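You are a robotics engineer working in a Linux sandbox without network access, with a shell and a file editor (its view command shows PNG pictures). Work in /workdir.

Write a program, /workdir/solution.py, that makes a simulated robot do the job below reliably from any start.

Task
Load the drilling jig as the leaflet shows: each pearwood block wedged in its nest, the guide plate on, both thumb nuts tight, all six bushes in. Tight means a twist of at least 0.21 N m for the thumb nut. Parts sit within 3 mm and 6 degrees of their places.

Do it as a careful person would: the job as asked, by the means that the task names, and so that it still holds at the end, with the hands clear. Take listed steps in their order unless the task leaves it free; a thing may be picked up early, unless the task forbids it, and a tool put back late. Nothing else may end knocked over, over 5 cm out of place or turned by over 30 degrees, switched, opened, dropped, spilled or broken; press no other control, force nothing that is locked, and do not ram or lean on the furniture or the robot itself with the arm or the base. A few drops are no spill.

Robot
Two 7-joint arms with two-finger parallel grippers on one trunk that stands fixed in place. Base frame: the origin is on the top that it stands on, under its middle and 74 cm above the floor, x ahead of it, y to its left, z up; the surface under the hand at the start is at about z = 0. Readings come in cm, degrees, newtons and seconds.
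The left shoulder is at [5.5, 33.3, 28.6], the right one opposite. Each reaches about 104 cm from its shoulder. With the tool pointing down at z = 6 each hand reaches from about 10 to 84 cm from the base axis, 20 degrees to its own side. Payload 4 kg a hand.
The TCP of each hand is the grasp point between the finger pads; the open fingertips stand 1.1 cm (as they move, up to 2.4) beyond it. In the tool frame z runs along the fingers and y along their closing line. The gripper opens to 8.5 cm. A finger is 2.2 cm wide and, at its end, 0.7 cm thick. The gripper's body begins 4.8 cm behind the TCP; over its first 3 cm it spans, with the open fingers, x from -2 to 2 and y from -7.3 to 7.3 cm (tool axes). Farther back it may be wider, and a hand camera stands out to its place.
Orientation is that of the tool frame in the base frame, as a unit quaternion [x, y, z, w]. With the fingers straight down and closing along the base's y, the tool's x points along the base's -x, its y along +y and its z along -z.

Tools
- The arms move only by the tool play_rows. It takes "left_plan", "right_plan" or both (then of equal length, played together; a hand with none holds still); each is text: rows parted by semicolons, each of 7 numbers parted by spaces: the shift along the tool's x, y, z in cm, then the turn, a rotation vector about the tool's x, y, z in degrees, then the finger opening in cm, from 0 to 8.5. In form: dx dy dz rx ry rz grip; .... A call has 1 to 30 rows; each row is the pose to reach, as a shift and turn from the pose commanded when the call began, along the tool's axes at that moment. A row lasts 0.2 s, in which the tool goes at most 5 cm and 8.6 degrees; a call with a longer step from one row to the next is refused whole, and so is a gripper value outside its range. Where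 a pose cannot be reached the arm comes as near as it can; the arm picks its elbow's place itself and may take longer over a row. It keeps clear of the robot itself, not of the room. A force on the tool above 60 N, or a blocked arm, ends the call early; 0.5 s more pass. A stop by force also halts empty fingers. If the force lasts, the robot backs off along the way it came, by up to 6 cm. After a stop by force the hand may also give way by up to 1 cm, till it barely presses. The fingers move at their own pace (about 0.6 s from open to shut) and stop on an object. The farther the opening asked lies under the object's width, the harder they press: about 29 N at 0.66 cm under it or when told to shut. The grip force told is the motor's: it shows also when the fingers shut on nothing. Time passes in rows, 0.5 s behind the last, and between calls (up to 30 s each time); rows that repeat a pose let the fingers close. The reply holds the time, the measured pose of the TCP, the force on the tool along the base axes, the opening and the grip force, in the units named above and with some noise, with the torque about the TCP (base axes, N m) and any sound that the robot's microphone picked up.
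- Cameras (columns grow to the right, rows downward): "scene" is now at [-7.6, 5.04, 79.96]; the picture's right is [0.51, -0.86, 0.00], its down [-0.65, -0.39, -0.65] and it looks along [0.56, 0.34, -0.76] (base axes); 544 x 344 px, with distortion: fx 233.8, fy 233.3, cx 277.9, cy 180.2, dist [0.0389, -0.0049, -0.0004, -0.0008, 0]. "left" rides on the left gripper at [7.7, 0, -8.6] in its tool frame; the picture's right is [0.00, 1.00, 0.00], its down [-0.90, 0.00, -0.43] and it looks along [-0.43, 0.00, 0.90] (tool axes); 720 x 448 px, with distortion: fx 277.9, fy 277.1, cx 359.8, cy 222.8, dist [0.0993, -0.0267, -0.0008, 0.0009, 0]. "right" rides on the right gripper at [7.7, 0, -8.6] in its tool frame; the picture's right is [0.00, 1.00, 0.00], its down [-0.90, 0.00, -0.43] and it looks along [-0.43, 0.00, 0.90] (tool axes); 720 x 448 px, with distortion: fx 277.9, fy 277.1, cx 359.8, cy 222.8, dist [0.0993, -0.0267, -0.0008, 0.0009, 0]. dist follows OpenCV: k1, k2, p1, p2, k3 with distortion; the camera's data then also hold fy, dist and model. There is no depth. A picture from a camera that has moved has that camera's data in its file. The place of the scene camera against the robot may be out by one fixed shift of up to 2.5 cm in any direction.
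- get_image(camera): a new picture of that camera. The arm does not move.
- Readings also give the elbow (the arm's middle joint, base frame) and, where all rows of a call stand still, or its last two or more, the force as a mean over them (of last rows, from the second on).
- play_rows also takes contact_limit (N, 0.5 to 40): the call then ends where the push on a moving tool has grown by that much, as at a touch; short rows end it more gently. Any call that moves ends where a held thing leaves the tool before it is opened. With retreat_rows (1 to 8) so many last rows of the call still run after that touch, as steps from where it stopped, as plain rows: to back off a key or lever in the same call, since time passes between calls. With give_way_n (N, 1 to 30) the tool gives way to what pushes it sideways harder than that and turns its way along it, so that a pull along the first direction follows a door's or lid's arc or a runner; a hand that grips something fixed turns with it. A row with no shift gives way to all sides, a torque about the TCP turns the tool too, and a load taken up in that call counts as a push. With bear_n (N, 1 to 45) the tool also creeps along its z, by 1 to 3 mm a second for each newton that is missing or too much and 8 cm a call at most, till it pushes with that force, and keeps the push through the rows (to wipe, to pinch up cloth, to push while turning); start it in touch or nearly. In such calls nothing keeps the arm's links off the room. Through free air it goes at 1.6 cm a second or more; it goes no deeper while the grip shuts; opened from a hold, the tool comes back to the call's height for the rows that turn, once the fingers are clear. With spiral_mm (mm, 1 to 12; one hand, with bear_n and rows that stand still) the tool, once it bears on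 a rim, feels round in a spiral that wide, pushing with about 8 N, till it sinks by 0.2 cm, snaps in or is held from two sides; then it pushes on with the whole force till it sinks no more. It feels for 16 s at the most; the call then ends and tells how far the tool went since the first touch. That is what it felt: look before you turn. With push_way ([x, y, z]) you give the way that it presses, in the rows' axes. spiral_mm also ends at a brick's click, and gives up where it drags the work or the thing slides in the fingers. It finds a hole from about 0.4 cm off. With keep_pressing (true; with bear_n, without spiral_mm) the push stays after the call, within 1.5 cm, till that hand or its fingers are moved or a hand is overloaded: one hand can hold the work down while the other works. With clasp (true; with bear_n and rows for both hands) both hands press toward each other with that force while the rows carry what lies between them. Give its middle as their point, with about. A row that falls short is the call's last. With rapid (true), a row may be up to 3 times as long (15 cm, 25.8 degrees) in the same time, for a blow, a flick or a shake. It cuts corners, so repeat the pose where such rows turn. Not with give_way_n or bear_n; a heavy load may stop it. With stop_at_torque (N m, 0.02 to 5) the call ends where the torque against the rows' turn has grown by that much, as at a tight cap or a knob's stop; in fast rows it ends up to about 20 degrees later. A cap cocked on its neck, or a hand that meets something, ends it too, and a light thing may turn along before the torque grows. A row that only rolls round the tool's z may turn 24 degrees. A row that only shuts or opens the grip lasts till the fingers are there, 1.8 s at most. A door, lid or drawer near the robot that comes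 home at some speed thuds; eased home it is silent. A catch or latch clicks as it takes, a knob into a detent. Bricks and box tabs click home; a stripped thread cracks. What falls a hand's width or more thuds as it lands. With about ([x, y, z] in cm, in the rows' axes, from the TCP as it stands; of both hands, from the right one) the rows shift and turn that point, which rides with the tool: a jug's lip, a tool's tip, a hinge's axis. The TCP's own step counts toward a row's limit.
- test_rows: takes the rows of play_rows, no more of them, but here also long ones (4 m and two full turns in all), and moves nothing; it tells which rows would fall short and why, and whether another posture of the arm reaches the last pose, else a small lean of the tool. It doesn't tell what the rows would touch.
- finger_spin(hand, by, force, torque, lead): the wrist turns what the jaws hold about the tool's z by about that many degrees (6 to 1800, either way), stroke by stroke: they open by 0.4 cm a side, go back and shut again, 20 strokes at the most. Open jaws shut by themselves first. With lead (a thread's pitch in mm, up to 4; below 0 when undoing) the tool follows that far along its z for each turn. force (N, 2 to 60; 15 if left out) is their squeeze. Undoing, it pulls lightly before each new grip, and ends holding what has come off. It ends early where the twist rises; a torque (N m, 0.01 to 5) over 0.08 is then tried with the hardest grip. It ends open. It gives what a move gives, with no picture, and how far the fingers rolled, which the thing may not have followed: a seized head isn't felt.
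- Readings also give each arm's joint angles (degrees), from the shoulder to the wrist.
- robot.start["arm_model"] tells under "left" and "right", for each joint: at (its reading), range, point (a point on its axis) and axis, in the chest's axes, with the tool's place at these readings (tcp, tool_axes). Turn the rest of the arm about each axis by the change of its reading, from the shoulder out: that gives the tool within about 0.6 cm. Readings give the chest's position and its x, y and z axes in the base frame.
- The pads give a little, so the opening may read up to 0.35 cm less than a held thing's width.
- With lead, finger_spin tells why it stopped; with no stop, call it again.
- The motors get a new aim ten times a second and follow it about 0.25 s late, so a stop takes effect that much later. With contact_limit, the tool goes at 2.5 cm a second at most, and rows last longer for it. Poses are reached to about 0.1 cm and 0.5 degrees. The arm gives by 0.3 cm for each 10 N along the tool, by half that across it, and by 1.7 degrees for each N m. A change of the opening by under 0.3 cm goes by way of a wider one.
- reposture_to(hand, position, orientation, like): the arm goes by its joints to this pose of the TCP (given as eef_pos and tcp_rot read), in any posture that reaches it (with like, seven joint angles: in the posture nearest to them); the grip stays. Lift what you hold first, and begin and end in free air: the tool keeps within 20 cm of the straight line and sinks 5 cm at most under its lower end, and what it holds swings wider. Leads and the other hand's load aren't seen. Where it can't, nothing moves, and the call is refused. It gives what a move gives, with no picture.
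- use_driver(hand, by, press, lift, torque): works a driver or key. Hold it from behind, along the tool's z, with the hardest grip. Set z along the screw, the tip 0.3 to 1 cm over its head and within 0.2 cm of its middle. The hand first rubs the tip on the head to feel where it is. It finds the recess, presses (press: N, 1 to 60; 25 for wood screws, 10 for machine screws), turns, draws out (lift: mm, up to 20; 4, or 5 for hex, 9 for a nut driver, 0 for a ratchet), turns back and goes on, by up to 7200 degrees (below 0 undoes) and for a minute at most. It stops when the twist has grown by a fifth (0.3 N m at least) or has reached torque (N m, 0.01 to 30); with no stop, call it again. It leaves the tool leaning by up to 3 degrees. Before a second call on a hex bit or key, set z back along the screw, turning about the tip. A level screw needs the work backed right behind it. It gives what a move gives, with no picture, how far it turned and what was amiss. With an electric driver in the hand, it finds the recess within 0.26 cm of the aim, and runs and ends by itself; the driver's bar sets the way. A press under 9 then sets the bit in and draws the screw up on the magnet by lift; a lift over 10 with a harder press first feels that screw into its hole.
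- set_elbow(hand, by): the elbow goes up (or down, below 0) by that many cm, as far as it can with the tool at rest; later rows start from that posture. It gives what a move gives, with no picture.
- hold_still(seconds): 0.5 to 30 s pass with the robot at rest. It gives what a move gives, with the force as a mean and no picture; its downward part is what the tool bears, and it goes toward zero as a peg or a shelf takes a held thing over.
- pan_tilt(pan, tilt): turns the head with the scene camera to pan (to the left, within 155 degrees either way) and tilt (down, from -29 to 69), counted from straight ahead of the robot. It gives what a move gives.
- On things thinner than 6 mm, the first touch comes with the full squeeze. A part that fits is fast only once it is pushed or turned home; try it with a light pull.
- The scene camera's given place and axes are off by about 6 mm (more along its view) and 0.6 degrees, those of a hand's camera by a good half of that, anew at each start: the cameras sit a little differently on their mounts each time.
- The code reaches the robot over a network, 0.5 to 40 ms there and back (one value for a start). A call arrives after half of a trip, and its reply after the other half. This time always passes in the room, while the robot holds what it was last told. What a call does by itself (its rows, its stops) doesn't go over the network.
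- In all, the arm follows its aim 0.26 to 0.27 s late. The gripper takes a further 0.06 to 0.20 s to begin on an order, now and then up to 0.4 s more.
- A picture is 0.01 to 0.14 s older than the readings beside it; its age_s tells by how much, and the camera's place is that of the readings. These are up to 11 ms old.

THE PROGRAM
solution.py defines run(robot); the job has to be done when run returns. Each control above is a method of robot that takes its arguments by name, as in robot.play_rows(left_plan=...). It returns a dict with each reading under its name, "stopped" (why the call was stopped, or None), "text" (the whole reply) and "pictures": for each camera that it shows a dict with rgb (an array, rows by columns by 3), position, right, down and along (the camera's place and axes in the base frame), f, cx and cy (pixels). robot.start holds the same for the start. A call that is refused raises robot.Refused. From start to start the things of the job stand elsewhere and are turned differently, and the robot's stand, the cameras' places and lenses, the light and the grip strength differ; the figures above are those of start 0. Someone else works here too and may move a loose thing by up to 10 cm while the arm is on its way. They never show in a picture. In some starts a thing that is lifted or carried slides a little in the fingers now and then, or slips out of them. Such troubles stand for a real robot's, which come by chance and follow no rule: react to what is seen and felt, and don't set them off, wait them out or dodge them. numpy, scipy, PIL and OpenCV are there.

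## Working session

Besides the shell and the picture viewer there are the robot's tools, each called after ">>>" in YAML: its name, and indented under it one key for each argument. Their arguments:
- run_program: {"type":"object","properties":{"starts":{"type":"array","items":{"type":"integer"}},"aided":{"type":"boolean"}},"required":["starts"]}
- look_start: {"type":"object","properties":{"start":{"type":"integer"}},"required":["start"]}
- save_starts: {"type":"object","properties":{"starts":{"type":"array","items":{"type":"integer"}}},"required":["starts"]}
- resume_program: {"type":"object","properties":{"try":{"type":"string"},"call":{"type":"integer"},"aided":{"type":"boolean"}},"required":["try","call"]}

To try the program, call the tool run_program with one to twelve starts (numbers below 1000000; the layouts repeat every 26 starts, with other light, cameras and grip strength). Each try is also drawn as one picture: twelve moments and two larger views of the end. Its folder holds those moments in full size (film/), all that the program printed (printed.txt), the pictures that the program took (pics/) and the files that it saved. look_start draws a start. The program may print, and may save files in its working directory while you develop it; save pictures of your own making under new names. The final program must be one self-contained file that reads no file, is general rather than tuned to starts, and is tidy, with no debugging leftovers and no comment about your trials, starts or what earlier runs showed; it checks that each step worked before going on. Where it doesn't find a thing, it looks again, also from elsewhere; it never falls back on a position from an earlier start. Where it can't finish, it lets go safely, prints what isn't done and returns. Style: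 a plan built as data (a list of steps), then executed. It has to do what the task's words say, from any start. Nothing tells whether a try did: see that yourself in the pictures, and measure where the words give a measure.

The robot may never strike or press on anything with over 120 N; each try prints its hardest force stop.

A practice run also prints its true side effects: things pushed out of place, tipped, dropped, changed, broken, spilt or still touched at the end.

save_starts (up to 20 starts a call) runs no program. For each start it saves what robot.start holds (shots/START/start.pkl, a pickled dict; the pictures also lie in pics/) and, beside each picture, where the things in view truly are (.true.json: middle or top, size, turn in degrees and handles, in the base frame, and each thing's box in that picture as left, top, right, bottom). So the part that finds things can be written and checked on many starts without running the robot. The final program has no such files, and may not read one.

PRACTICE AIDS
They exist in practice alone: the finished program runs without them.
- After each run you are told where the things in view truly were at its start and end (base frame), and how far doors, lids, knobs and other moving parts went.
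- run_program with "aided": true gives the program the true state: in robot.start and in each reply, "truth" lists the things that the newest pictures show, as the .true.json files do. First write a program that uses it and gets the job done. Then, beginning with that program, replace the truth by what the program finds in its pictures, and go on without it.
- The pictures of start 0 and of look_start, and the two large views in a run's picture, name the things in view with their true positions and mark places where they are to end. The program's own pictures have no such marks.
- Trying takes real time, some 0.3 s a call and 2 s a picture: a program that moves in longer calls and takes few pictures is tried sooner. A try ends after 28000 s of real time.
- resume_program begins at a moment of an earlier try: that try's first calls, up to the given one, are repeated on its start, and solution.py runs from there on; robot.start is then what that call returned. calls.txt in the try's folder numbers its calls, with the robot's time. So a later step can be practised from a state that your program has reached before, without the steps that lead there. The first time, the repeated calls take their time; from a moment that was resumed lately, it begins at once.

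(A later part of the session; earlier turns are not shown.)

```bash
cd /workdir; cat src/a_geom.py src/b_models.py src/c_fit.py
```

```text
import itertools
from dataclasses import dataclass
from functools import cached_property, lru_cache
from operator import attrgetter

import cv2
import numpy as np
from scipy import fft, ndimage
from scipy.spatial.transform import Rotation

# ---------------------------------------------------------------- geometry

EX, EY, EZ = np.eye(3)


def unit(v):
    return v / np.maximum(np.linalg.norm(v, axis=-1, keepdims=True), 1e-9)


def turn(axis, degrees):
    return cv2.Rodrigues(unit(np.asarray(axis, float)) * np.radians(degrees))[0]


def rotvec(R):
    return Rotation.from_matrix(R).as_rotvec(degrees=True)


def pose(R=np.eye(3), t=(0, 0, 0)):
    T = np.eye(4)
    T[:3, :3], T[:3, 3] = R, t
    return T


def inverse(T):
    return pose(T[:3, :3].T, -T[:3, :3].T @ T[:3, 3])


def carry(T, points):
    return np.asarray(points, float) @ T[:3, :3].T + T[:3, 3]


def shifted(T, by):
    return pose(T[:3, :3], T[:3, 3] + by)


def raised(T, by):
    return shifted(T, by * EZ)


def nudged(T, step):
    """T shifted by step[:3] and turned about its own origin by step[3:] (radians)."""
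    return pose(cv2.Rodrigues(np.array(step[3:6]))[0] @ T[:3, :3], T[:3, 3] + step[:3])


def angle(a, b):
    return np.degrees(np.arccos(np.clip(unit(a) @ unit(b), -1, 1)))


def bearing(v):
    return np.degrees(np.arctan2(v[1], v[0]))


def apart(A, B):
    """The distance and the angle between two poses."""
    return np.linalg.norm(A[:3, 3] - B[:3, 3]), np.linalg.norm(rotvec(A[:3, :3].T @ B[:3, :3]))


def wrap(degrees, period=360):
    return (degrees + period / 2) % period - period / 2


def swing(a, b):
    """The smallest turn that takes direction a to direction b."""
    axis = np.cross(a, b)
    if np.linalg.norm(axis) < 1e-9:
        axis = np.cross(a, EX if abs(a[0]) < 0.9 else EY)
    return turn(axis, angle(a, b))


def rectangle(x0, x1, y0, y1, z):
    return np.array([(x0, y0, z), (x1, y0, z), (x1, y1, z), (x0, y1, z)], float)


class Shape:
    """A solid made of boxes and upright cylinders, with the edges that a camera sees on it."""

    def __init__(self, spacing=0.3):
        self.spacing = spacing
        self.boxes, self.rods = np.zeros((0, 6)), np.zeros((0, 5))
        self.points, self.tangents = np.zeros((0, 3)), np.zeros((0, 3))
        self.skin = np.zeros((0, 3))

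    def add_edge(self, points, tangents):
        self.points = np.vstack([self.points, points])
        self.tangents = np.vstack([self.tangents, tangents])

    def line(self, a, b):
        n = max(1, round(np.linalg.norm(b - a) / self.spacing))
        self.add_edge(a + np.outer((np.arange(n) + 0.5) / n, b - a), np.tile(unit(b - a), (n, 1)))

    def loft(self, *loops):
        """Edges round each loop of corners, and from each loop to the next."""
        for loop in loops:
            for a, b in zip(loop, np.roll(loop, 1, axis=0)):
                self.line(a, b)
        for lower, upper in zip(loops, loops[1:]):
            for a, b in zip(lower, upper):
                self.line(a, b)

    def ring(self, x, y, z, radius):
        n = max(8, round(2 * np.pi * radius / self.spacing))
        a = np.arange(n) * 2 * np.pi / n
        self.add_edge(np.c_[x + radius * np.cos(a), y + radius * np.sin(a), np.full(n, z)],
                      np.c_[-np.sin(a), np.cos(a), np.zeros(n)])

    def box(self, x0, x1, y0, y1, z0, z1, edges=True):
        low, high = np.sort([(x0, y0, z0), (x1, y1, z1)], axis=0)
        self.boxes = np.vstack([self.boxes, np.r_[(low + high) / 2, (high - low) / 2]])
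        if edges:
            self.loft(rectangle(x0, x1, y0, y1, z0), rectangle(x0, x1, y0, y1, z1))

    def rod(self, x, y, radius, z0, z1, rims=(True, True)):
        self.rods = np.vstack([self.rods, (x, y, (z0 + z1) / 2, radius, (z1 - z0) / 2)])
        for z, shown in zip((z0, z1), rims):
            if shown:
                self.ring(x, y, z, radius)

    def finish(self, gap=0.35):
        """Covers the surface with points, for clearance checks."""
        def steps(half):
            return np.linspace(-half, half, int(2 * half / gap) + 2)
        skin = []
        for box in self.boxes:
            grid = np.stack(np.meshgrid(*map(steps, box[3:])), -1).reshape(-1, 3)
            skin.append(box[:3] + grid[(np.abs(grid) > box[3:] - 1e-6).any(axis=1)])
        for x, y, z, radius, half in self.rods:
            for r in np.linspace(radius, 0, int(radius / gap) + 2):
                a, h = np.meshgrid(np.linspace(0, 2 * np.pi, int(7 * r / gap) + 4, endpoint=False),
                                   steps(half) if r == radius else (-half, half))
                skin.append(np.c_[x + r * np.cos(a.ravel()), y + r * np.sin(a.ravel()), z + h.ravel()])
        self.skin = np.vstack(skin)
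        self.radius = np.linalg.norm(self.skin, axis=1).max()
        return self

    @cached_property
    def corners(self):
        """For each box and cylinder, points whose hull it is."""
        cube = np.array(list(itertools.product((-1, 1), repeat=3)))
        drum = np.array([turn(EZ, yaw)[:, 0] + (0, 0, z) for yaw in range(0, 360, 20) for z in (-1, 1)])
        return ([box[:3] + cube * box[3:] for box in self.boxes]
                + [rod[:3] + drum * rod[[3, 3, 4]] for rod in self.rods])

    def depth(self, R):
        """How far the solid reaches below its origin when it is turned by R."""
        return -(self.skin @ R[2]).min()

    def outline(self, eye):
        """Edge points and their tangents, with the cylinders' limbs as seen from eye."""
        points, tangents = [self.points], [self.tangents]
        for x, y, z, radius, half in self.rods:
            away = np.hypot(eye[0] - x, eye[1] - y)
            if away > radius:
                n = max(1, round(2 * half / self.spacing))
                heights = z + half * ((2 * np.arange(n) + 1) / n - 1)
                for side in (-1, 1):
                    a = np.arctan2(eye[1] - y, eye[0] - x) + side * np.arccos(radius / away)
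                    points.append(np.c_[np.full(n, x + radius * np.cos(a)), np.full(n, y + radius * np.sin(a)), heights])
                    tangents.append(np.tile(EZ, (n, 1)))
        return np.vstack(points), np.vstack(tangents)

    def hides(self, points, eye, grow):
        """Which of the points the solid, grown by so much, hides from eye."""
        ray = eye - points
        ray = np.where(np.abs(ray) < 1e-9, 1e-9, ray)[:, None]
        hidden = np.zeros(len(points), bool)
        if len(self.boxes):
            middle = (self.boxes[:, :3] - points[:, None]) / ray
            half = (self.boxes[:, 3:] + grow) / np.abs(ray)
            hidden |= (np.maximum((middle - half).max(2), 0) < np.minimum((middle + half).min(2), 1)).any(1)
        if len(self.rods):
            to = self.rods[:, :3] - points[:, None]
            length = (ray[..., :2] ** 2).sum(2)
            middle = (to[..., :2] * ray[..., :2]).sum(2) / length
            square = middle ** 2 - ((to[..., :2] ** 2).sum(2) - (self.rods[:, 3] + grow) ** 2) / length
            half = np.sqrt(np.maximum(square, 0))
            level, rise = to[..., 2] / ray[..., 2], (self.rods[:, 4] + grow) / np.abs(ray[..., 2])
            enter = np.maximum(np.maximum(middle - half, level - rise), 0)
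            hidden |= (enter < np.minimum(np.minimum(middle + half, level + rise), 1)).any(1)
        return hidden

    def distance(self, points):
        """Signed distance of each point from the solid."""
        def gap(q):
            return np.sqrt((np.maximum(q, 0) ** 2).sum(2)) + np.minimum(q.max(2), 0)
        best = np.full(len(points), np.inf)
        if len(self.boxes):
            best = gap(np.abs(points[:, None] - self.boxes[:, :3]) - self.boxes[:, 3:]).min(1)
        if len(self.rods):
            to = points[:, None] - self.rods[:, :3]
            q = np.stack([np.hypot(to[..., 0], to[..., 1]), np.abs(to[..., 2])], 2) - self.rods[:, 3:]
            best = np.minimum(best, gap(q).min(1))
        return best


# ---------------------------------------------------------------- the kit and the hand (cm)

# The jig's frame lies on the bench midway between the studs; x points away from the label.
STUD_Y, SHOULDER_Z, STUD_TOP = 14.0, 6.05, 8.1
POCKET_X = (-3.98, 1.57)
NESTS = ((8.5, 1.35, 1.2), (3.2, 2.3, 3.1), (-3.2, 2.3, 3.1), (-8.5, 1.35, 1.2))    # y, half width, floor
NEST_DEPTH, BLOCK_TOP = 1.2, 5.7
NUT_LEAD = 1.25    # mm
SMALL_HOLES, LARGE_HOLES = (4.45, 1.95, -1.95, -4.45), (8.5, -8.5)


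def jig_shape():
    s = Shape(0.5)
    s.box(-5.9, 3.4, -16.5, 16.5, 0, 0.8, edges=False)
    s.loft(rectangle(-5.9, 3.4, -16.5, 16.5, 0.8))
    x0, x1 = POCKET_X
    for y, half, floor in NESTS:
        outer, rim = (-4.72, 2.33, y - half - 0.68, y + half + 0.68), floor + NEST_DEPTH
        s.box(*outer, 0.7, floor, edges=False)
        s.box(outer[0], x0, *outer[2:], 0.7, rim, edges=False)
        s.box(x1, outer[1], *outer[2:], 0.7, rim, edges=False)
        s.box(*outer[:3], y - half, 0.7, rim, edges=False)
        s.box(*outer[:2], y + half, outer[3], 0.7, rim, edges=False)
        s.loft(rectangle(*outer, 0.8), rectangle(*outer, rim))
        s.loft(rectangle(x0, x1, y - half, y + half, rim))
    for y in (STUD_Y, -STUD_Y):
        s.rod(0, y, 0.9, 0.8, SHOULDER_Z, rims=(False, True))
        s.rod(0, y, 0.4, SHOULDER_Z, STUD_TOP, rims=(False, False))
    return s.finish()


def plate_shape():
    s = Shape(0.3)
    s.box(-1.9, 1.9, -15.8, 15.8, -0.5, 0.5)
    for holes, radius in ((SMALL_HOLES, 0.53), (LARGE_HOLES, 1.13), ((STUD_Y, -STUD_Y), 0.48)):
        for y in holes:
            s.ring(0, y, 0.5, radius)
    return s.finish()


def board_shape(length, width, height, pegs=()):
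    s = Shape(0.4)
    s.box(-length / 2, length / 2, -width / 2, width / 2, 0, height, edges=False)
    s.loft(rectangle(-length / 2, length / 2, -width / 2, width / 2, height))
    for x, y in pegs:
        s.rod(x, y, 0.8, height, height + 0.45, rims=(False, False))
        s.rod(x, y, 0.35, height, height + 1.4, rims=(False, False))
    return s.finish()


def stand_shape():
    """The plate's rest, about the middle of the plate that lies on it."""
    s = Shape()
    s.box(-0.8, 0.8, -11, 11, -1.7, -1.2, edges=False)
    for y in (-11, 11):
        s.box(-2.7, 2.7, y - 0.7, y + 0.7, -1.7, -0.5, edges=False)
    return s.finish()


def leaflet_shape():
    """An easel about the middle of its front edge; x points to its back."""
    s = Shape(0.8)
    for z in np.arange(0, 26.5, 1.5):
        s.box((z + 1.5) * 0.57, z * 0.57 + 2.5, -20.8, 20.8, z, z + 1.5, edges=False)
    s.box(0.3, 19.3, -20.8, 20.8, 0, 0.1, edges=False)
    s.line(np.array([0, -21, 0.1]), np.array([0, 21, 0.1]))
    for y in (-21, 21):
        s.line(np.array([0, y, 0.1]), np.array([19.3, y, 0.1]))
        s.line(np.array([0, y, 0.1]), np.array([15.1, y, 26.5]))
    return s.finish(0.5)


def headed_shape(head, head_height, shank, shank_height, bore):
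    """A bush or a nut about its middle, with z toward the head."""
    s = Shape(0.2)
    top = (head_height + shank_height) / 2
    s.rod(0, 0, head, top - head_height, top)
    s.rod(0, 0, shank, -top, top - head_height, rims=(True, False))
    s.ring(0, 0, top, bore)
    s.ring(0, 0, -top, bore)
    return s.finish()


def block_shape():
    s = Shape(0.3)
    s.box(-2.25, 2.25, -2.25, 2.25, -1.3, 1.3)
    return s.finish()


def wedge_shape():
    """The wedge about its middle: x across its thickness, z toward its head."""
    s = Shape(0.2)
    s.box(-0.5, 0.5, -1.2, 1.2, -1.5, 2.0, edges=False)
    s.box(-0.3, 0.3, -1.2, 1.2, -2.0, -1.4, edges=False)
    s.loft(rectangle(-0.3, 0.3, -1.2, 1.2, -2.0), rectangle(-0.5, 0.5, -1.2, 1.2, -1.5),
           rectangle(-0.5, 0.5, -1.2, 1.2, 2.0))
    return s.finish()


def foot_shape():
    s = Shape()
    s.rod(0, 0, 5.4, 0, 8, rims=(False, False))
    return s.finish(1.0)


SHAPES = {
    'jig': jig_shape(), 'plate': plate_shape(), 'block': block_shape(), 'wedge': wedge_shape(),
    'small bush': headed_shape(0.8, 1.2, 0.5, 1.0, 0.25),
    'large bush': headed_shape(1.5, 1.2, 1.1, 1.0, 0.9),
    'nut': headed_shape(1.4, 1.0, 0.9, 0.5, 0.45),
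    'nut board': board_shape(19, 10, 1.8, pegs=((7.1, 2.5), (7.1, -2.5))),
    'slot board': board_shape(8.8, 8.2, 1.8), 'stand': stand_shape(), 'leaflet': leaflet_shape(), 'foot': foot_shape(),
}
KIT = {'block': 4, 'wedge': 4, 'nut': 2, 'large bush': 2, 'small bush': 4}
ROUND = {'nut': 0.5, 'small bush': 1.0, 'large bush': 1.0}    # with the length that may sit in a hole

AXES = [sign * axis for axis in (EZ, EX, EY) for sign in (1, -1)]
ROUND_RESTS = [EZ, -EZ] + [turn(EZ, yaw)[:, 0] for yaw in range(0, 360, 5)]
RESTS = {'block': AXES, 'wedge': AXES, 'plate': AXES[:2],    # which of a part's directions may point up at rest
         'nut': ROUND_RESTS, 'small bush': ROUND_RESTS, 'large bush': ROUND_RESTS}


def fingertip(opening):
    """How far the fingertips stand beyond the TCP."""
    return np.sqrt(5.71 ** 2 - (opening / 2 - 0.5) ** 2) - 3.28


def hand_shape(opening, with_camera=True):
    s = Shape()
    tip, gap = fingertip(opening), opening / 2
    for side in (-1, 1):
        for half, y0, y1, z0, z1 in ((1.1, gap, gap + 0.7, tip - 3.8, tip),
                                     (0.8, gap + 0.7, gap + 1.3, tip - 3.8, tip - 0.55),
                                     (1.4, gap, gap + 1.9, tip - 4.4, tip - 3.7),
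                                     (1.5, gap, gap + 3.3, tip - 5.6, tip - 4.3),
                                     (1.9, max(gap - 2.6, 0), max(gap + 3.3, 4.8), -7, tip - 5.6),
                                     (1.9, 0, max(gap + 3.3, 6.5), -9.4, -4.9)):
            s.box(-half, half, side * y0, side * y1, z0, z1, edges=False)
    if with_camera:
        s.box(-5.4, 3.8, -3.8, 3.8, -14, -8.4, edges=False)
        s.box(3.8, 10.1, -1.5, 1.5, -14, -8.4, edges=False)
        s.box(-4.7, 8.5, -4.7, 4.7, -32, -13, edges=False)
    return s


@lru_cache(maxsize=None)
def hand_skin(opening):
    """Points on the hand, in the tool's frame: the farther from the fingertips, the coarser and the farther out."""
    skins = []
    for box in hand_shape(opening).boxes:
        back = fingertip(opening) - box[2] - box[5]
        piece = Shape()
        piece.boxes = (box + np.r_[0, 0, 0, 1, 1, 1] * 0.04 * max(back - 1, 0))[None]
        skins.append(piece.finish(0.3 + 0.1 * back).skin)
    return np.vstack(skins)


MOUNT = pose(turn(EY, -25.5) @ turn(EZ, 90), (7.7, 0, -8.68))    # the camera in the tool's frame


by_score = attrgetter('score')


class Thing:
    def __init__(self, kind, T, shape=None):
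        self.kind, self.T, self.shape = kind, T, shape or SHAPES[kind]
        self.score, self.seen = 0.0, 0    # how well, and at how many edge points, the pictures bear it out
        self.tries, self.place, self.tight, self.harmless_at = 0, None, False, None

    @property
    def at(self):
        return self.T[:3, 3]

    def skin(self):
        return carry(self.T, self.shape.skin)

    def distance(self, points):
        return self.shape.distance(carry(inverse(self.T), points))

    def hides(self, points, eye, grow):
        back = inverse(self.T)
        return self.shape.hides(carry(back, points), carry(back, eye), grow)


# ---------------------------------------------------------------- pictures and edge fitting

def sample(image, uv):
    """The image's values at an array of pixel positions."""
    flat = uv.reshape(-1, 2).astype(np.float32)
    n = len(flat)
    flat = np.pad(flat, ((0, -n % 512 if n else 512), (0, 0))).reshape(-1, 512, 2)
    values = cv2.remap(np.float32(image), flat, None, cv2.INTER_LINEAR, borderMode=cv2.BORDER_REPLICATE)
    return values.reshape(-1, *image.shape[2:])[:n].reshape(uv.shape[:-1] + image.shape[2:])


def gradients(rgb):
    """The edges' size (relative change per pixel) and twice the angle of their normal."""
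    dx, dy = (cv2.Scharr(rgb, cv2.CV_32F, *order, scale=1 / 32) for order in ((1, 0), (0, 1)))
    a, b = (dx * dx - dy * dy).mean(2), (2 * dx * dy).mean(2)
    return np.hypot(a, b) ** 0.5 / (rgb.mean(2) + 75), np.arctan2(b, a)


class Camera:
    """What all pictures of the hand camera share: its place on the hand and the bench's colour in it."""

    def __init__(self):
        self.error = np.zeros(6)
        self.bench = np.full(3, 150.0)

    def mount(self):
        return MOUNT @ nudged(np.eye(4), self.error)


class View:
    def __init__(self, picture, opening, camera):
        self.camera = camera
        self.rgb = cv2.GaussianBlur(np.uint8(picture['rgb']), (0, 0), 0.6)
        u, _, vt = np.linalg.svd(np.array([picture['right'], picture['down'], picture['along']], float).T)
        self.tool = pose(u @ vt, picture['position']) @ inverse(MOUNT)
        self.focal = np.array([picture['f'], picture.get('fy', picture['f'])])
        self.centre = np.array([picture['cx'], picture['cy']])
        self.dist = np.array(picture.get('dist', np.zeros(5)), float)
        self.size = np.array(self.rgb.shape[1::-1])
        self.hand = Thing('hand', self.tool, hand_shape(opening, with_camera=False))
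        self.update()

    @cached_property
    def clear(self):
        """One where the hand does not cover the picture."""
        mask = np.zeros(self.rgb.shape[:2], np.uint8)
        mask[3:-3, 3:-3] = 1
        lattice = np.array(list(itertools.product((-1, 0, 1), repeat=3)))
        for box in self.hand.shape.boxes:
            uv = self.project(carry(self.tool, box[:3] + lattice * (box[3:] + 0.2)))
            cv2.fillConvexPoly(mask, cv2.convexHull(np.round(uv).astype(np.int32)), 0)
        return mask

    @lru_cache(maxsize=8)
    def strength(self, shrink):
        """How near each pixel of the shrunk picture is to an edge, for eight directions of the edge's normal."""
        size, direction = gradients(cv2.resize(np.float32(self.rgb), tuple(self.size // shrink), interpolation=cv2.INTER_AREA))
        size = size * (size > 0.75 * cv2.dilate(size, np.ones((2, 2))))
        distinct, maps = size ** 2 / (size ** 2 + 0.02 ** 2), []
        for k in range(8):
            match = np.float32(distinct * np.maximum(np.cos(direction - k * np.pi / 4), 0) ** 2)
            maps.append(np.uint8(127.5 * cv2.GaussianBlur(match + cv2.dilate(match, np.ones((3, 3))), (0, 0), 0.6)))
        return np.array(maps)

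    def update(self):
        self.T = self.tool @ self.camera.mount()
        self.eye = self.T[:3, 3]

    def project(self, points):
        """Pixel positions; points far outside the field of view land outside the picture."""
        q = (points - self.eye) @ self.T[:3, :3]
        depth = np.maximum(q[..., 2], 1e-3)
        x, y = q[..., 0] / depth, q[..., 1] / depth
        k1, k2, p1, p2, k3 = self.dist
        rr = np.minimum(x * x + y * y, 2.4)
        gain = 1 + rr * (k1 + rr * (k2 + rr * k3))
        xy = np.clip(x * y, -2, 2)
        u = x * gain + 2 * p1 * xy + p2 * (rr + 2 * np.minimum(x * x, 2.4))
        v = y * gain + 2 * p2 * xy + p1 * (rr + 2 * np.minimum(y * y, 2.4))
        return np.clip(np.stack([u, v], -1), -9, 9) * self.focal + self.centre

    def inside(self, uv, border=4):
        return ((uv > border) & (uv < self.size - 1 - border)).all(-1)

    def sees(self, points, things=(), in_hand=False):
        """Which points are in the picture and hidden neither by the hand nor by the things."""
        uv = self.project(points)
        seen = self.inside(uv) if in_hand else sample(self.clear, uv) > 0.99
        for thing, grow in [(self.hand, -0.06)] * in_hand + [(t, -0.02) for t in things]:
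            if seen.any():
                seen[seen] = ~thing.hides(points[seen], self.eye, grow)
        return seen

    def edges(self, thing, others=(), in_hand=False):
        """The thing's visible edge points and tangents, in its own frame."""
        points, tangents = thing.shape.outline(carry(inverse(thing.T), self.eye))
        placed = carry(thing.T, points)
        seen = self.sees(placed, [thing, *others], in_hand)
        seen &= np.abs((unit(placed - self.eye) * (tangents @ thing.T[:3, :3].T)).sum(1)) < 0.97
        return points[seen], tangents[seen]

    def normals(self, points, tangents):
        uv = self.project(points)
        along = unit(self.project(points + 0.02 * tangents) - uv)
        return uv, along[..., ::-1] * (-1, 1)

    def find_edges(self, uv, normal, window):
        """Looks along each normal for an edge: its offset in pixels and how distinct it is (0 to 1)."""
        offsets = np.arange(-window - 1.5, window + 1.51, 0.5)
        line = uv[:, None] + offsets[:, None] * normal[:, None]
        along = normal[:, None, ::-1] * (-1, 1)
        strip = sample(self.rgb, np.array([line - along, line, line + along]))
        profile = sum(strip) / 3
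        level = 1.5 + 0.02 * profile.mean(2)[:, 1:-1]
        across = np.sqrt(((profile[:, 2:] - profile[:, :-2]) ** 2).mean(2)) / level
        lengthwise = np.sqrt(((strip[2] - strip[0])[:, 1:-1] ** 2).mean(2)) / (2 * level)
        before, here, after = across[:, :-2], across[:, 1:-1], across[:, 2:]
        offsets = offsets[2:-2]
        clear = np.maximum(here - 1.2 * lengthwise[:, 1:-1], 0)
        merit = (here >= before) * (here > after) * np.sqrt(clear) * np.exp(-0.8 * (offsets / window) ** 2)
        pick = np.arange(len(uv)), merit.argmax(1)
        bend = np.minimum(before[pick] - 2 * here[pick] + after[pick], -1e-6)
        offset = offsets[pick[1]] + np.clip(0.25 * (before[pick] - after[pick]) / bend, -0.3, 0.3)
        return offset, (merit[pick] > 0) * clear[pick] ** 2 / (clear[pick] ** 2 + 1)


FREE = np.array([0.1, 0.1, 0.1, 1, 1, 1])          # weights that hold a pose to its first guess
FIXED = np.full(6, 1e9)
ON_BENCH = np.array([0.1, 0.1, 1e7, 1e9, 1e9, 1])
HELD = np.array([2e3, 2e3, 30, 1e4, 1e4, 1e4])
MOUNT_WEIGHT = np.array([10, 10, 10, 3e4, 3e4, 3e4])


def fit(thing, views, others=(), windows=(5, 3, 2, 1.5), hold=FREE, in_hand=False, calibrate=False):
    """Moves the thing (and, to calibrate, the camera's mount) till its edges lie on the pictures' edges.

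    Sets and returns the share of its visible edges that the pictures bear out."""
    moved = np.zeros(6)
    thing.score = thing.seen = 0
    for stage, window in enumerate(windows):
        if stage in (0, len(windows) // 2):
            edges = [view.edges(thing, others, in_hand) for view in views]
        matches = []
        for view, (points, tangents) in zip(views, edges):
            if len(points) > 3:
                uv, normal = view.normals(carry(thing.T, points), tangents @ thing.T[:3, :3].T)
                offset, weight = view.find_edges(uv, normal, window)
                matches.append((view, points, uv + offset[:, None] * normal, normal, weight))
        if not matches:
            return 0
        weight = np.concatenate([m[4] for m in matches])
        for _ in range(3):
            rows, misses = [], []
            for view, points, target, normal, _ in matches:
                placed = carry(thing.T, points)
                q = (placed - view.eye) @ view.T[:3, :3]
                g = np.c_[normal, -(normal * q[:, :2]).sum(1) / q[:, 2]] * (view.focal[0] / q[:, 2:])
                gw = g @ view.T[:3, :3].T
                rows.append(np.c_[gw, np.cross(placed - thing.at, gw), -g, -np.cross(q, g)])
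                misses.append(((target - view.project(placed)) * normal).sum(1))
            n = 12 if calibrate else 6
            J, miss = np.vstack(rows)[:, :n], np.concatenate(misses)
            w = weight / (1 + (miss / (0.35 * window)) ** 2)
            prior = np.r_[hold, MOUNT_WEIGHT][:n]
            offset = np.r_[moved, views[0].camera.error][:n]
            step = np.linalg.solve(J.T @ (J * w[:, None]) + np.diag(prior), J.T @ (w * miss) - prior * offset)
            thing.T = nudged(thing.T, step)
            moved += step[:6]
            if calibrate:
                views[0].camera.error += step[6:]
                for view in views:
                    view.update()
    thing.seen = len(miss)
    thing.score = float(np.mean(weight * np.exp(-0.5 * (miss / 0.8) ** 2)))
    return thing.score
```

```bash
cd /workdir; cat src/d_find.py src/e_arm.py
```

```text
# ---------------------------------------------------------------- finding things

# For each part: log(green/red), log(blue/green) and log brightness against the bench, and their spreads.
COLOURS = {
    'block': ((-0.49, -0.53, -0.4), (0.11, 0.17, 0.9)),
    'wedge': ((0.40, 0.47, -0.6), (0.16, 0.15, 0.9)),
    'nut': ((-0.24, -0.88, -0.3), (0.16, 0.32, 0.9)),
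    'large bush': ((0.04, 0.08, -1.0), (0.10, 0.11, 0.5)),
    'small bush': ((0.01, 0.02, -0.2), (0.10, 0.13, 0.9)),
}
OUTLINES = {'block': (1.2, 3.4), 'wedge': (0.4, 2.4), 'nut': (0.8, 1.8),
            'large bush': (1.0, 2.0), 'small bush': (0.6, 1.3)}    # how far from its middle a part's outline runs


def tints(rgb, camera):
    r, g, b = np.moveaxis(np.log((rgb + 4) / (camera.bench + 4).astype(np.float32)), -1, 0)
    return g - r, b - g, (r + g + b) / 3


def colour_match(kind, tint):
    return np.exp(-0.5 * sum(((value - middle) / spread) ** 2 for value, middle, spread in zip(tint, *COLOURS[kind])))


class Grid:
    """A rectangular patch of the bench, in square cells."""

    def __init__(self, low, high, cell):
        self.low, self.cell = np.array(low[:2], float), cell
        self.shape = tuple(np.ceil((np.array(high[:2]) - self.low) / cell).astype(int))

    def place(self, i, j, z):
        return np.stack(np.broadcast_arrays(self.low[0] + i * self.cell, self.low[1] + j * self.cell, z), -1)

    def points(self, z):
        return self.place(*np.indices(self.shape), z)

    def index(self, points):
        ij = np.clip(np.rint((points[..., :2] - self.low) / self.cell), 0, np.array(self.shape) - 1).astype(int)
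        return ij[..., 0], ij[..., 1]


class Overview:
    """Pictures laid flat over the bench, so that they can be compared at any height."""
    PLANE = 1.2

    def __init__(self, views, low, high, kinds):
        self.views, self.grid, self.kinds = views, Grid(low, high, 0.2), list(kinds)
        points = self.grid.points(self.PLANE)
        self.flats = []
        for view in views:
            j, i, columns, rows = cv2.boundingRect(np.uint8(sample(view.clear, view.project(points))))
            if min(rows, columns) > 8:
                self.flats.append((view, (i, j), self.flatten(view, points[i:i + rows, j:j + columns])))

    def flatten(self, view, points):
        uv = view.project(points)
        rgb = sample(cv2.GaussianBlur(np.float32(view.rgb), (0, 0), 0.7), uv)
        weight = cv2.erode(sample(view.clear, uv), np.ones((3, 3))) * (25 / np.linalg.norm(points - view.eye, axis=2)) ** 2
        size, direction = gradients(rgb)
        size = np.maximum(size - 0.6 * cv2.GaussianBlur(size, (0, 0), 3), 0)
        distinct = size ** 2 / (size ** 2 + 0.02 ** 2)
        tint = tints(rgb, view.camera)
        solid = (cv2.morphologyEx((distinct > 0.4).astype(np.uint8), cv2.MORPH_CLOSE, np.ones((4, 4))) > 0)
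        solid |= (np.hypot(*tint[:2]) > 0.2) | (tint[2] < -1.2)
        _, patch = cv2.connectedComponents((~solid).astype(np.uint8), connectivity=4)
        solid |= np.bincount(patch.ravel())[patch] * self.grid.cell ** 2 < 20
        layers = [np.ones_like(size), solid, distinct * np.cos(direction), distinct * np.sin(direction)]
        facing = [distinct * np.maximum(np.cos(direction - k * np.pi / 2), 0) for k in range(4)]
        for kind in self.kinds:
            near, far = np.array(OUTLINES[kind]) / self.grid.cell
            enclosed, n = 0, int(far) + 1
            for k in range(8):
                ray, way = np.zeros((2 * n + 1, 2 * n + 1), np.uint8), turn(EZ, 45 * k)[:2, 0]
                cv2.line(ray, *(tuple(np.rint(n + r * way).astype(int)) for r in (near, far)), 1)
                enclosed = enclosed + np.sqrt(cv2.dilate(facing[k % 4], ray, borderValue=0)) / 8
            colour = cv2.GaussianBlur(colour_match(kind, tint), (0, 0), 0.25 * (near + far) / 1.5)
            layers.append(colour * enclosed ** (4 if 'bush' in kind else 1))
        return (np.dstack(layers) * weight[..., None]).astype(np.float16)

    def at(self, z):
        """Averages over the pictures, at height z: not bench, edge direction (two layers), and a layer for each kind."""
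        total = np.zeros((*self.grid.shape, 4 + len(self.kinds)), np.float32)
        for view, corner, flat in self.flats:
            scale = (view.eye[2] - self.PLANE) / max(view.eye[2] - z, 1)
            i, j = (1 - scale) * (view.eye[:2] - self.grid.low) / self.grid.cell - corner
            total += cv2.warpAffine(np.float32(flat), np.array([[scale, 0, j], [0, scale, i]]),
                                    self.grid.shape[::-1], flags=cv2.INTER_LINEAR | cv2.WARP_INVERSE_MAP)
        return total[..., 1:] / (total[..., :1] + 0.03)

    def peaks(self, scores, count, apart):
        """The best cells of a stack of score maps that lie apart from each other, as (score, layer, i, j)."""
        best, found = scores.max(0), []
        for _ in range(count):
            i, j = np.unravel_index(best.argmax(), best.shape)
            found.append((best[i, j], scores[:, i, j].argmax(), i, j))
            cv2.circle(best, (int(j), int(i)), round(apart), -1, -1)
        return found

    def large_things(self, kind, count, z=0.0, turned=90):
        """Likely poses of a level thing, from the match of its level edges at each turn."""
        shape = SHAPES[kind]
        level = (np.abs(shape.tangents[:, 2]) < 0.01) & (shape.points[:, 2] >= 0)
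        points, tangents = shape.points[level], shape.tangents[level]
        heights = np.round(points[:, 2], 1)
        cell, rows, columns = 2 * self.grid.cell, self.grid.shape[0] // 2, self.grid.shape[1] // 2
        size = [fft.next_fast_len(n + int(shape.radius / cell)) for n in (rows, columns)]
        fields = {}
        for height in np.unique(heights):
            field = cv2.GaussianBlur(self.at(z + height)[..., 1:3], (0, 0), 1.2)[::2, ::2]
            fields[height] = fft.fft2(field[..., 0] + 1j * field[..., 1], size)
        yaws = np.arange(-turned, turned, min(60 / shape.radius ** 1.2, 10))
        scores = np.zeros((len(yaws), rows, columns), np.float32)
        for k, yaw in enumerate(yaws):
            R, product = turn(EZ, yaw), 0
            ij, along = np.rint(points @ R.T / cell).astype(int), tangents @ R.T
            for height, field in fields.items():
                pattern, m = np.zeros(size, np.complex64), heights == height
                np.add.at(pattern, (ij[m, 0], ij[m, 1]), (along[m, 0] - 1j * along[m, 1]) ** 2)
                product = product + field * fft.fft2(pattern).conj()
            scores[k] = fft.ifft2(product).real[:rows, :columns] / len(points)
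        return [Thing(kind, pose(turn(EZ, yaws[k]), self.grid.place(2 * i, 2 * j, z)))
                for _, k, i, j in self.peaks(scores, count, 1.5 / cell)]

    def spots(self, heights, count):
        """For each kind, the places where a part of that kind may have its middle."""
        layers = np.array([self.at(z)[..., 3:].copy() for z in heights])
        return {kind: [(score, self.grid.place(i, j, heights[k]))
                       for score, k, i, j in self.peaks(layers[..., n], count, 0.8 * OUTLINES[kind][1] / self.grid.cell + 2)]
                for n, kind in enumerate(self.kinds)}


def attitudes(kind, resting):
    """The ways a part may be turned: those in which it rests on a level top, or else those in which it leans."""
    if kind == 'block':
        tilts = [(EX, 0, 90), (EX, 90, 180)] if resting else [(EX, 22, 360), (EX, 45, 360), (EX, 68, 360)]
    elif kind == 'wedge':
        tilts = ([(EY, 0, 180), (EY, 90, 360), (EX, 90, 360), (EY, 180, 180)] if resting else
                 [(axis, tilt, 360) for axis in (EX, EY) for tilt in (25, 60, 120, 155)])
    else:
        tilts = ([(EX, 0, 1), (EX, 90, 360), (EX, 180, 1)] if resting else
                 [(EX, tilt, 360) for tilt in (20, 42, 66, 114, 138, 160)])
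    step = (15 if resting else 20) if kind in ('block', 'wedge') else 30
    return [turn(EZ, yaw) @ turn(axis, tilt) for axis, tilt, period in tilts for yaw in range(0, period, step)]


def best_views(at, views, others, count=4):
    """The nearest pictures that show a place."""
    probes = at + np.array([(0.8, 0, 0.4), (-0.8, 0, 0.4), (0, 0.8, 0.4), (0, -0.8, 0.4)])
    shares = [view.sees(probes, others).mean() for view in views]
    order = np.argsort([np.linalg.norm(view.eye - at) / (share + 0.01) for view, share in zip(views, shares)])
    return [views[k] for k in order[:count] if shares[k] > 0.3]


def match(kind, at, turns, views, others, levels):
    """Tries each turn of a part at all places near `at`; returns the parts so placed, best first."""
    steps = np.arange(-1, 1.01, 0.2)
    places = at + np.stack(np.meshgrid(steps, steps, np.arange(-1.2, 1.21, 0.2)), -1).reshape(-1, 3)
    tables = []
    for view in views:
        shrink = 2 if np.linalg.norm(view.eye - at) < 19 else 1
        strength = view.strength(shrink)
        moves = np.rint((view.project(places) - view.project(at)) / shrink).astype(np.int32)
        moves, which = np.unique(moves[:, 1] * strength.shape[2] + moves[:, 0], return_inverse=True)
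        tables.append((view, shrink, strength, moves, which))
    parts = []
    for R in turns:
        part, total, count = Thing(kind, pose(R, at)), np.zeros(len(places)), 20
        for view, shrink, strength, moves, which in tables:
            points, tangents = view.edges(part, others)
            uv, normal = view.normals(carry(part.T, points[::2]), tangents[::2] @ R.T)
            u, v = np.rint((uv.T + 0.5) / shrink - 0.5).astype(np.int32)
            k = np.rint(np.arctan2(normal[:, 1], normal[:, 0]) * 8 / np.pi).astype(np.int32) % 8
            cells = (k * strength.shape[1] + v) * strength.shape[2] + u
            total += strength.take(moves[:, None] + cells, mode='clip').sum(1)[which] / 255
            count += len(cells)
        bottom = places[:, 2] - part.shape.depth(R)
        total *= (bottom > -0.3) * np.where(np.abs(bottom[:, None] - levels).min(1) < 0.21, 1, 0.8)
        part.T, part.score = pose(R, places[total.argmax()]), total.max() / count
        parts.append(part)
    return sorted(parts, key=by_score, reverse=True)


def colour_share(part, views, others):
    """How well the pictures show the part's colour where it is thought to be."""
    points = carry(part.T, 0.75 * part.shape.skin[::7])
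    values = [colour_match(part.kind, tints(sample(view.rgb, view.project(points[view.sees(points, others)])), view.camera))
              for view in views]
    return np.concatenate(values).sum() / (1 + sum(map(len, values)))


def in_the_way(at, views, things):
    """The things that may hide something near a place."""
    probes = at + np.array(list(itertools.product((-2, 0, 2), (-2, 0, 2), (-1, 1))), float)
    return [thing for thing in things if any(thing.hides(probes, view.eye, 0.8).any() for view in views)]


def weigh(part, views, others, hold=FREE):
    """Fits the part, and weighs the fit by its colour and by the amount of evidence."""
    fit(part, views, others, (3, 2, 1.5), hold)
    part.score *= colour_share(part, views, others) ** 0.4 * part.seen / (part.seen + 25)
    return part


def rate(part, views, others, hold=FREE):
    """Fits a loose part, and also weighs whether it could lie so."""
    skin = weigh(part, views, others, hold).skin()[::2]
    gaps = np.min([skin[:, 2]] + [thing.distance(skin) for thing in others], axis=0)
    in_hole = (part.kind in ROUND and part.T[2, 2] > 0.8) & (part.shape.skin[::2, 2] < -0.15) & (skin[:, 2] > 0)
    sunk = np.mean(~in_hole & (gaps < (-0.6 if part.kind == 'nut' else -0.25)))
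    afloat = np.clip(gaps[skin[:, 2] < skin[:, 2].min() + 0.4].min() - 0.2, 0, 0.6)
    part.score *= np.exp(-4 * sunk - 0.7 * afloat)
    return part


def levels_near(kind, at, things):
    """The heights on which a part near `at` may rest; a round one may sit in a hole."""
    levels = [0.0]
    for thing in things:
        skin = thing.skin()
        heights, counts = np.unique(skin[np.linalg.norm((skin - at)[:, :2], axis=1) < 1.3, 2].round(2), return_counts=True)
        levels += list(heights[counts > 14])
    return np.array(levels + [level - ROUND[kind] for level in levels if kind in ROUND and level > 1.2])


def identify(kind, at, views, things, thorough=False):
    """The pose of a part near `at` that suits the pictures best, or None if they do not show the place."""
    views = best_views(at, views, things)
    if not views:
        return None
    others = in_the_way(at, views, things)
    levels = levels_near(kind, at, others)
    guesses = match(kind, at, attitudes(kind, True), views, others, levels)[:3]
    if thorough:
        guesses += match(kind, at, attitudes(kind, False), views, others, levels)[:4]
    best = max((rate(part, views, others) for part in guesses), key=by_score)
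    if thorough and kind != 'block':
        reverse = rate(Thing(kind, best.T @ pose(turn(EY, 180))), views, others)
        best = max(best, reverse, key=by_score)
    return levelled(best, views, others, levels)


def refit(part, views, others):
    """The pose near the given one that suits the pictures best, also if the part is a little shifted or tipped."""
    steps = np.diag([0.35, 0.35, 0.35, 0.12, 0.12, 0])[:3 if part.kind == 'plate' else 5]
    fits = [Thing(part.kind, nudged(part.T, step)) for step in (np.zeros(6), *steps, *-steps)]
    for guess in fits:
        fit(guess, views, others, (3, 2, 1.5, 1.5))
    return max(fits, key=lambda guess: guess.score * (1.05 if guess is fits[0] else 1))


def held_pose(kind, held, view):
    """How a part lies between the fingers; it may have slid along the pads or turned about the closing line."""
    start, closing, fits = view.tool @ held, view.tool[:3, 1], []
    for slide, pitch in itertools.product((0, 0.3, 0.6, 0.9), (0, -8, 8, -18, 18)):
        part = Thing(kind, raised(pose(turn(closing, pitch) @ start[:3, :3], start[:3, 3]), -slide))
        score = fit(part, [view], (), (2.5, 2, 1.5), HELD, in_hand=True)
        fits.append((score * (0.55 if pitch else 0.8 if slide else 1), inverse(view.tool) @ part.T))
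    score, seen = max(fits, key=lambda entry: entry[0])
    shift, pitch = (seen - held)[:3, 3] * (1, 0, 1), rotvec(seen[:3, :3] @ held[:3, :3].T)[1]
    if score < 0.22 or (np.linalg.norm(shift) < 0.2 and abs(pitch) < 4):
        return held
    return pose(turn(EY, pitch * (abs(pitch) >= 4)) @ held[:3, :3], held[:3, 3] + shift)


def levelled(part, views, others, levels):
    """The part put flat on what it stands on, if it is nearly so and the pictures agree."""
    R = part.T[:3, :3]
    up = min(RESTS[part.kind], key=lambda up: angle(R @ up, EZ))
    if angle(R @ up, EZ) > 12:
        return part
    R = swing(R @ up, EZ) @ R
    heights = np.r_[levels + part.shape.depth(R), part.at[2]]
    z = heights[(np.abs(heights - part.at[2]) + np.r_[0 * levels, 0.25]).argmin()]
    flat = rate(Thing(part.kind, pose(R, (*part.at[:2], z))), views, others, hold=ON_BENCH)
    return flat if flat.score > 0.88 * part.score else part


# ---------------------------------------------------------------- the arm

DOWN = np.diag([-1.0, 1.0, -1.0])
UPPER_ARM, FOREARM = 42.1, 31.4
WRIST = 31.0                 # from the TCP back to the wrist's centre
WRIST_RANGE = (25.0, 68.0)   # how far from the shoulder the wrist may be
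WRIST_AHEAD = 57.0           # how far ahead it may be, short of the wall
ROLL_RANGE = 140.0           # how far the camera may be turned from facing away from the shoulder


class Mishap(Exception):
    """Something did not go as expected; the step is taken up again from what can be seen."""


class Failure(Exception):
    """A step cannot be done."""


def tool_axes(outward, lean, roll):
    """Fingers down, swung by `lean` toward the bearing `outward`, with the camera `roll` from that bearing."""
    return turn(EZ, outward) @ turn(EY, -lean) @ turn(EZ, roll + 180) @ DOWN


def lean_of(T):
    return np.degrees(np.arccos(np.clip(-T[..., 2, 2], -1, 1)))


def lean_cost(lean):
    return 0.35 * lean / 60 + 0.4 * (lean / 60) ** 4


def wrist_bend(wrist, fingers):
    """The sine of the angle by which the fingers point below the forearm; near zero the wrist may flip over."""
    span = np.linalg.norm(wrist, axis=1)
    corner = np.arccos(np.clip((FOREARM ** 2 + span ** 2 - UPPER_ARM ** 2) / (2 * FOREARM * span), -1, 1))
    slope = np.arcsin(wrist[:, 2] / span) - corner
    return (fingers[:, :2] * unit(wrist[:, :2])).sum(1) * np.sin(slope) - fingers[:, 2] * np.cos(slope)


def between(A, B, shift=4.5, degrees=8.0):
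    """Evenly spaced poses from A (left out) to B."""
    spin = rotvec(A[:3, :3].T @ B[:3, :3])
    n = int(max(np.linalg.norm(B[:3, 3] - A[:3, 3]) / shift, np.linalg.norm(spin) / degrees) + 0.999) or 1
    return [pose(A[:3, :3] @ cv2.Rodrigues(np.radians(spin) * i / n)[0], A[:3, 3] + (B[:3, 3] - A[:3, 3]) * i / n)
            for i in range(1, n + 1)]


class Arm:
    """One arm, moved in absolute poses."""

    def __init__(self, robot, side):
        self.robot, self.side, self.camera = robot, side, Camera()
        self.foot = np.array([*robot.start['arm_model'][side]['point'][0][:2], 0.0])
        self.shoulder = self.foot + robot.start['chest position'][2] * EZ
        self.bias, self.grip, self.shunned = np.zeros(3), 8.5, []
        self.read(robot.start)
        self.bias = View(robot.start['pictures'][side], self.opening, self.camera).tool[:3, 3] - self.T[:3, 3]
        self.read(robot.start)

    def read(self, reply):
        self.reply = reply
        self.T = pose(Rotation.from_quat(reply[self.side + '_tcp_rot']).as_matrix(),
                      np.array(reply[self.side + '_eef_pos']) + self.bias)
        self.opening, self.joints = reply[self.side + '_opening'], reply[self.side + '_joint angles']

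    def call(self, control, **arguments):
        try:
            self.read(getattr(self.robot, control)(**arguments))
        except self.robot.Refused as refusal:
            raise Mishap(f'{control} was refused: {refusal}')
        return self.reply['stopped']

    def comfort(self, poses):
        """For an array of poses: zero where the arm is at ease, less toward its limits and -inf beyond them."""
        x, z, at = poses[:, :3, 0], poses[:, :3, 2], poses[:, :3, 3]
        wrist = at - WRIST * z - self.shoulder
        span = np.linalg.norm(wrist, axis=1)
        facing = x + z * x[:, 2:] / (1.000001 - z[:, 2:])
        roll = wrap(bearing(facing.T) - bearing(wrist.T))
        fine = (span > WRIST_RANGE[0]) & (span < WRIST_RANGE[1]) & (wrist[:, 0] + self.shoulder[0] < WRIST_AHEAD)
        fine &= (np.abs(roll) < ROLL_RANGE) & (np.hypot(*wrist.T[:2]) > 15)
        for T in self.shunned:
            alike = np.einsum('nij,ij->n', poses[:, :3, :3], T[:3, :3]) > 1 + 2 * np.cos(np.radians(12))
            fine &= ~alike | (np.linalg.norm(at - T[:3, 3], axis=1) > 2.5)
        strain = 0.15 * (roll / ROLL_RANGE) ** 2 + np.clip(0.15 - wrist_bend(wrist, z), 0, 0.3) + lean_cost(lean_of(poses))
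        return np.where(fine, -strain, -np.inf)

    def stance(self, outward, reach, z, lean, roll):
        return pose(tool_axes(outward, lean, roll), self.foot + reach * turn(EZ, outward)[:, 0] + z * EZ)

    def polar(self, T):
        """The pose as the arm takes it: the wrist's bearing and distance, height, two tilts and roll."""
        wrist = T[:3, 3] - WRIST * T[:3, 2] - self.foot
        local = turn(EZ, -bearing(wrist)) @ T[:3, :3]
        tilt = swing(-EZ, local[:, 2])
        return np.array([bearing(wrist), np.hypot(*wrist[:2]), T[2, 3], *rotvec(tilt)[:2], bearing(tilt.T @ local[:, 0])])

    def unpolar(self, q):
        R = turn(EZ, q[0]) @ cv2.Rodrigues(np.radians([q[3], q[4], 0]))[0] @ tool_axes(0, 0, q[5])
        at = self.foot + q[1] * turn(EZ, q[0])[:, 0] + WRIST * R[:, 2]
        return pose(R, (at[0], at[1], q[2]))

    def arc(self, A, B):
        """Poses from A to B (both included) that lead round the arm's foot and keep the wrist unwound."""
        a, b = self.polar(A), self.polar(B)
        n = 2 + int(np.linalg.norm((b - a) / (4, 4, 4, 6, 6, 7)))
        return [self.unpolar(q) for q in np.linspace(a, b, n)]

    def rows(self, poses):
        steps = [inverse(self.T) @ T for T in poses]
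        text = '; '.join(' '.join('%.3f' % v for v in (*T[:3, 3], *rotvec(T[:3, :3]), self.grip)) for T in steps)
        return {self.side + '_plan': text}

    def reaches(self, path):
        """Asks the robot whether it can follow the path; if not, its end is shunned from now on."""
        picks = np.unique(np.linspace(0, len(path) - 1, 24).round().astype(int))
        try:
            fine = 'fall short' not in self.robot.test_rows(**self.rows([path[k] for k in picks]))['text']
        except self.robot.Refused:
            fine = False
        if not fine:
            self.shunned.append(path[-1])
        return fine

    def play(self, poses, **options):
        """Plays the poses; returns why the robot stopped early, if it did."""
        todo = list(poses)
        while todo:
            rows = [self.T]
            while todo and len(rows) <= 30:
                rows += between(rows[-1], todo.pop(0), 4.9, 8.5)
            todo = rows[31:] + todo
            if self.call('play_rows', **self.rows(rows[1:31]), **options):
                return self.reply['stopped']
        return None

    def move(self, T, step=4.5, **options):
        return self.play(between(self.T, T, step), **options)

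        self.grip = float(np.clip(opening, 0, 8.5))
        self.play([self.T])

    def settle(self, T, within=0.05, degrees=0.5, tries=5):
        """Trims the pose until the readings agree with T."""
        for _ in range(tries):
            square = apart(T, self.T)[1] < degrees
            if square and np.linalg.norm((T - self.T)[:3, 3] * (1, 1, 0.4)) < within:
                break
            self.move(pose(self.T[:3, :3], T[:3, 3]) if square else T, 1.0)

    def press(self, force, **options):
        """Bears straight down with that force."""
        self.play([self.T] * 4, bear_n=force, push_way=[float(v) for v in -self.T[2, :3]], **options)

    def spin(self, degrees, lead, torque):
        """Turns what the fingers hold; tells whether the twist reached the torque."""
        self.call('finger_spin', hand=self.side, by=degrees, force=20, torque=torque, lead=lead)
        self.grip = self.opening
        return 'rose to the torque' in self.reply['text']

    def twisted(self, limit):
        """Whether the upper arm or the forearm is rolled by more than the limit, or the wrist has flipped over."""
        return max(abs(self.joints[2]), abs(self.joints[4]) - 10) > limit or self.joints[5] < 5

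    def reposture(self, T):
        """Goes to T by the joints, with the elbow up and the wrist unwound."""
        self.call('reposture_to', hand=self.side, position=T[:3, 3].tolist(),
                  orientation=Rotation.from_matrix(T[:3, :3]).as_quat().tolist(),
                  like=[-float(self.polar(T)[0]), 15, 0, 100, 0, 50, 0])

    def look(self):
        view = View(self.robot.get_image(camera=self.side)['pictures'][self.side], self.opening, self.camera)
        self.T = view.tool
        return view
```

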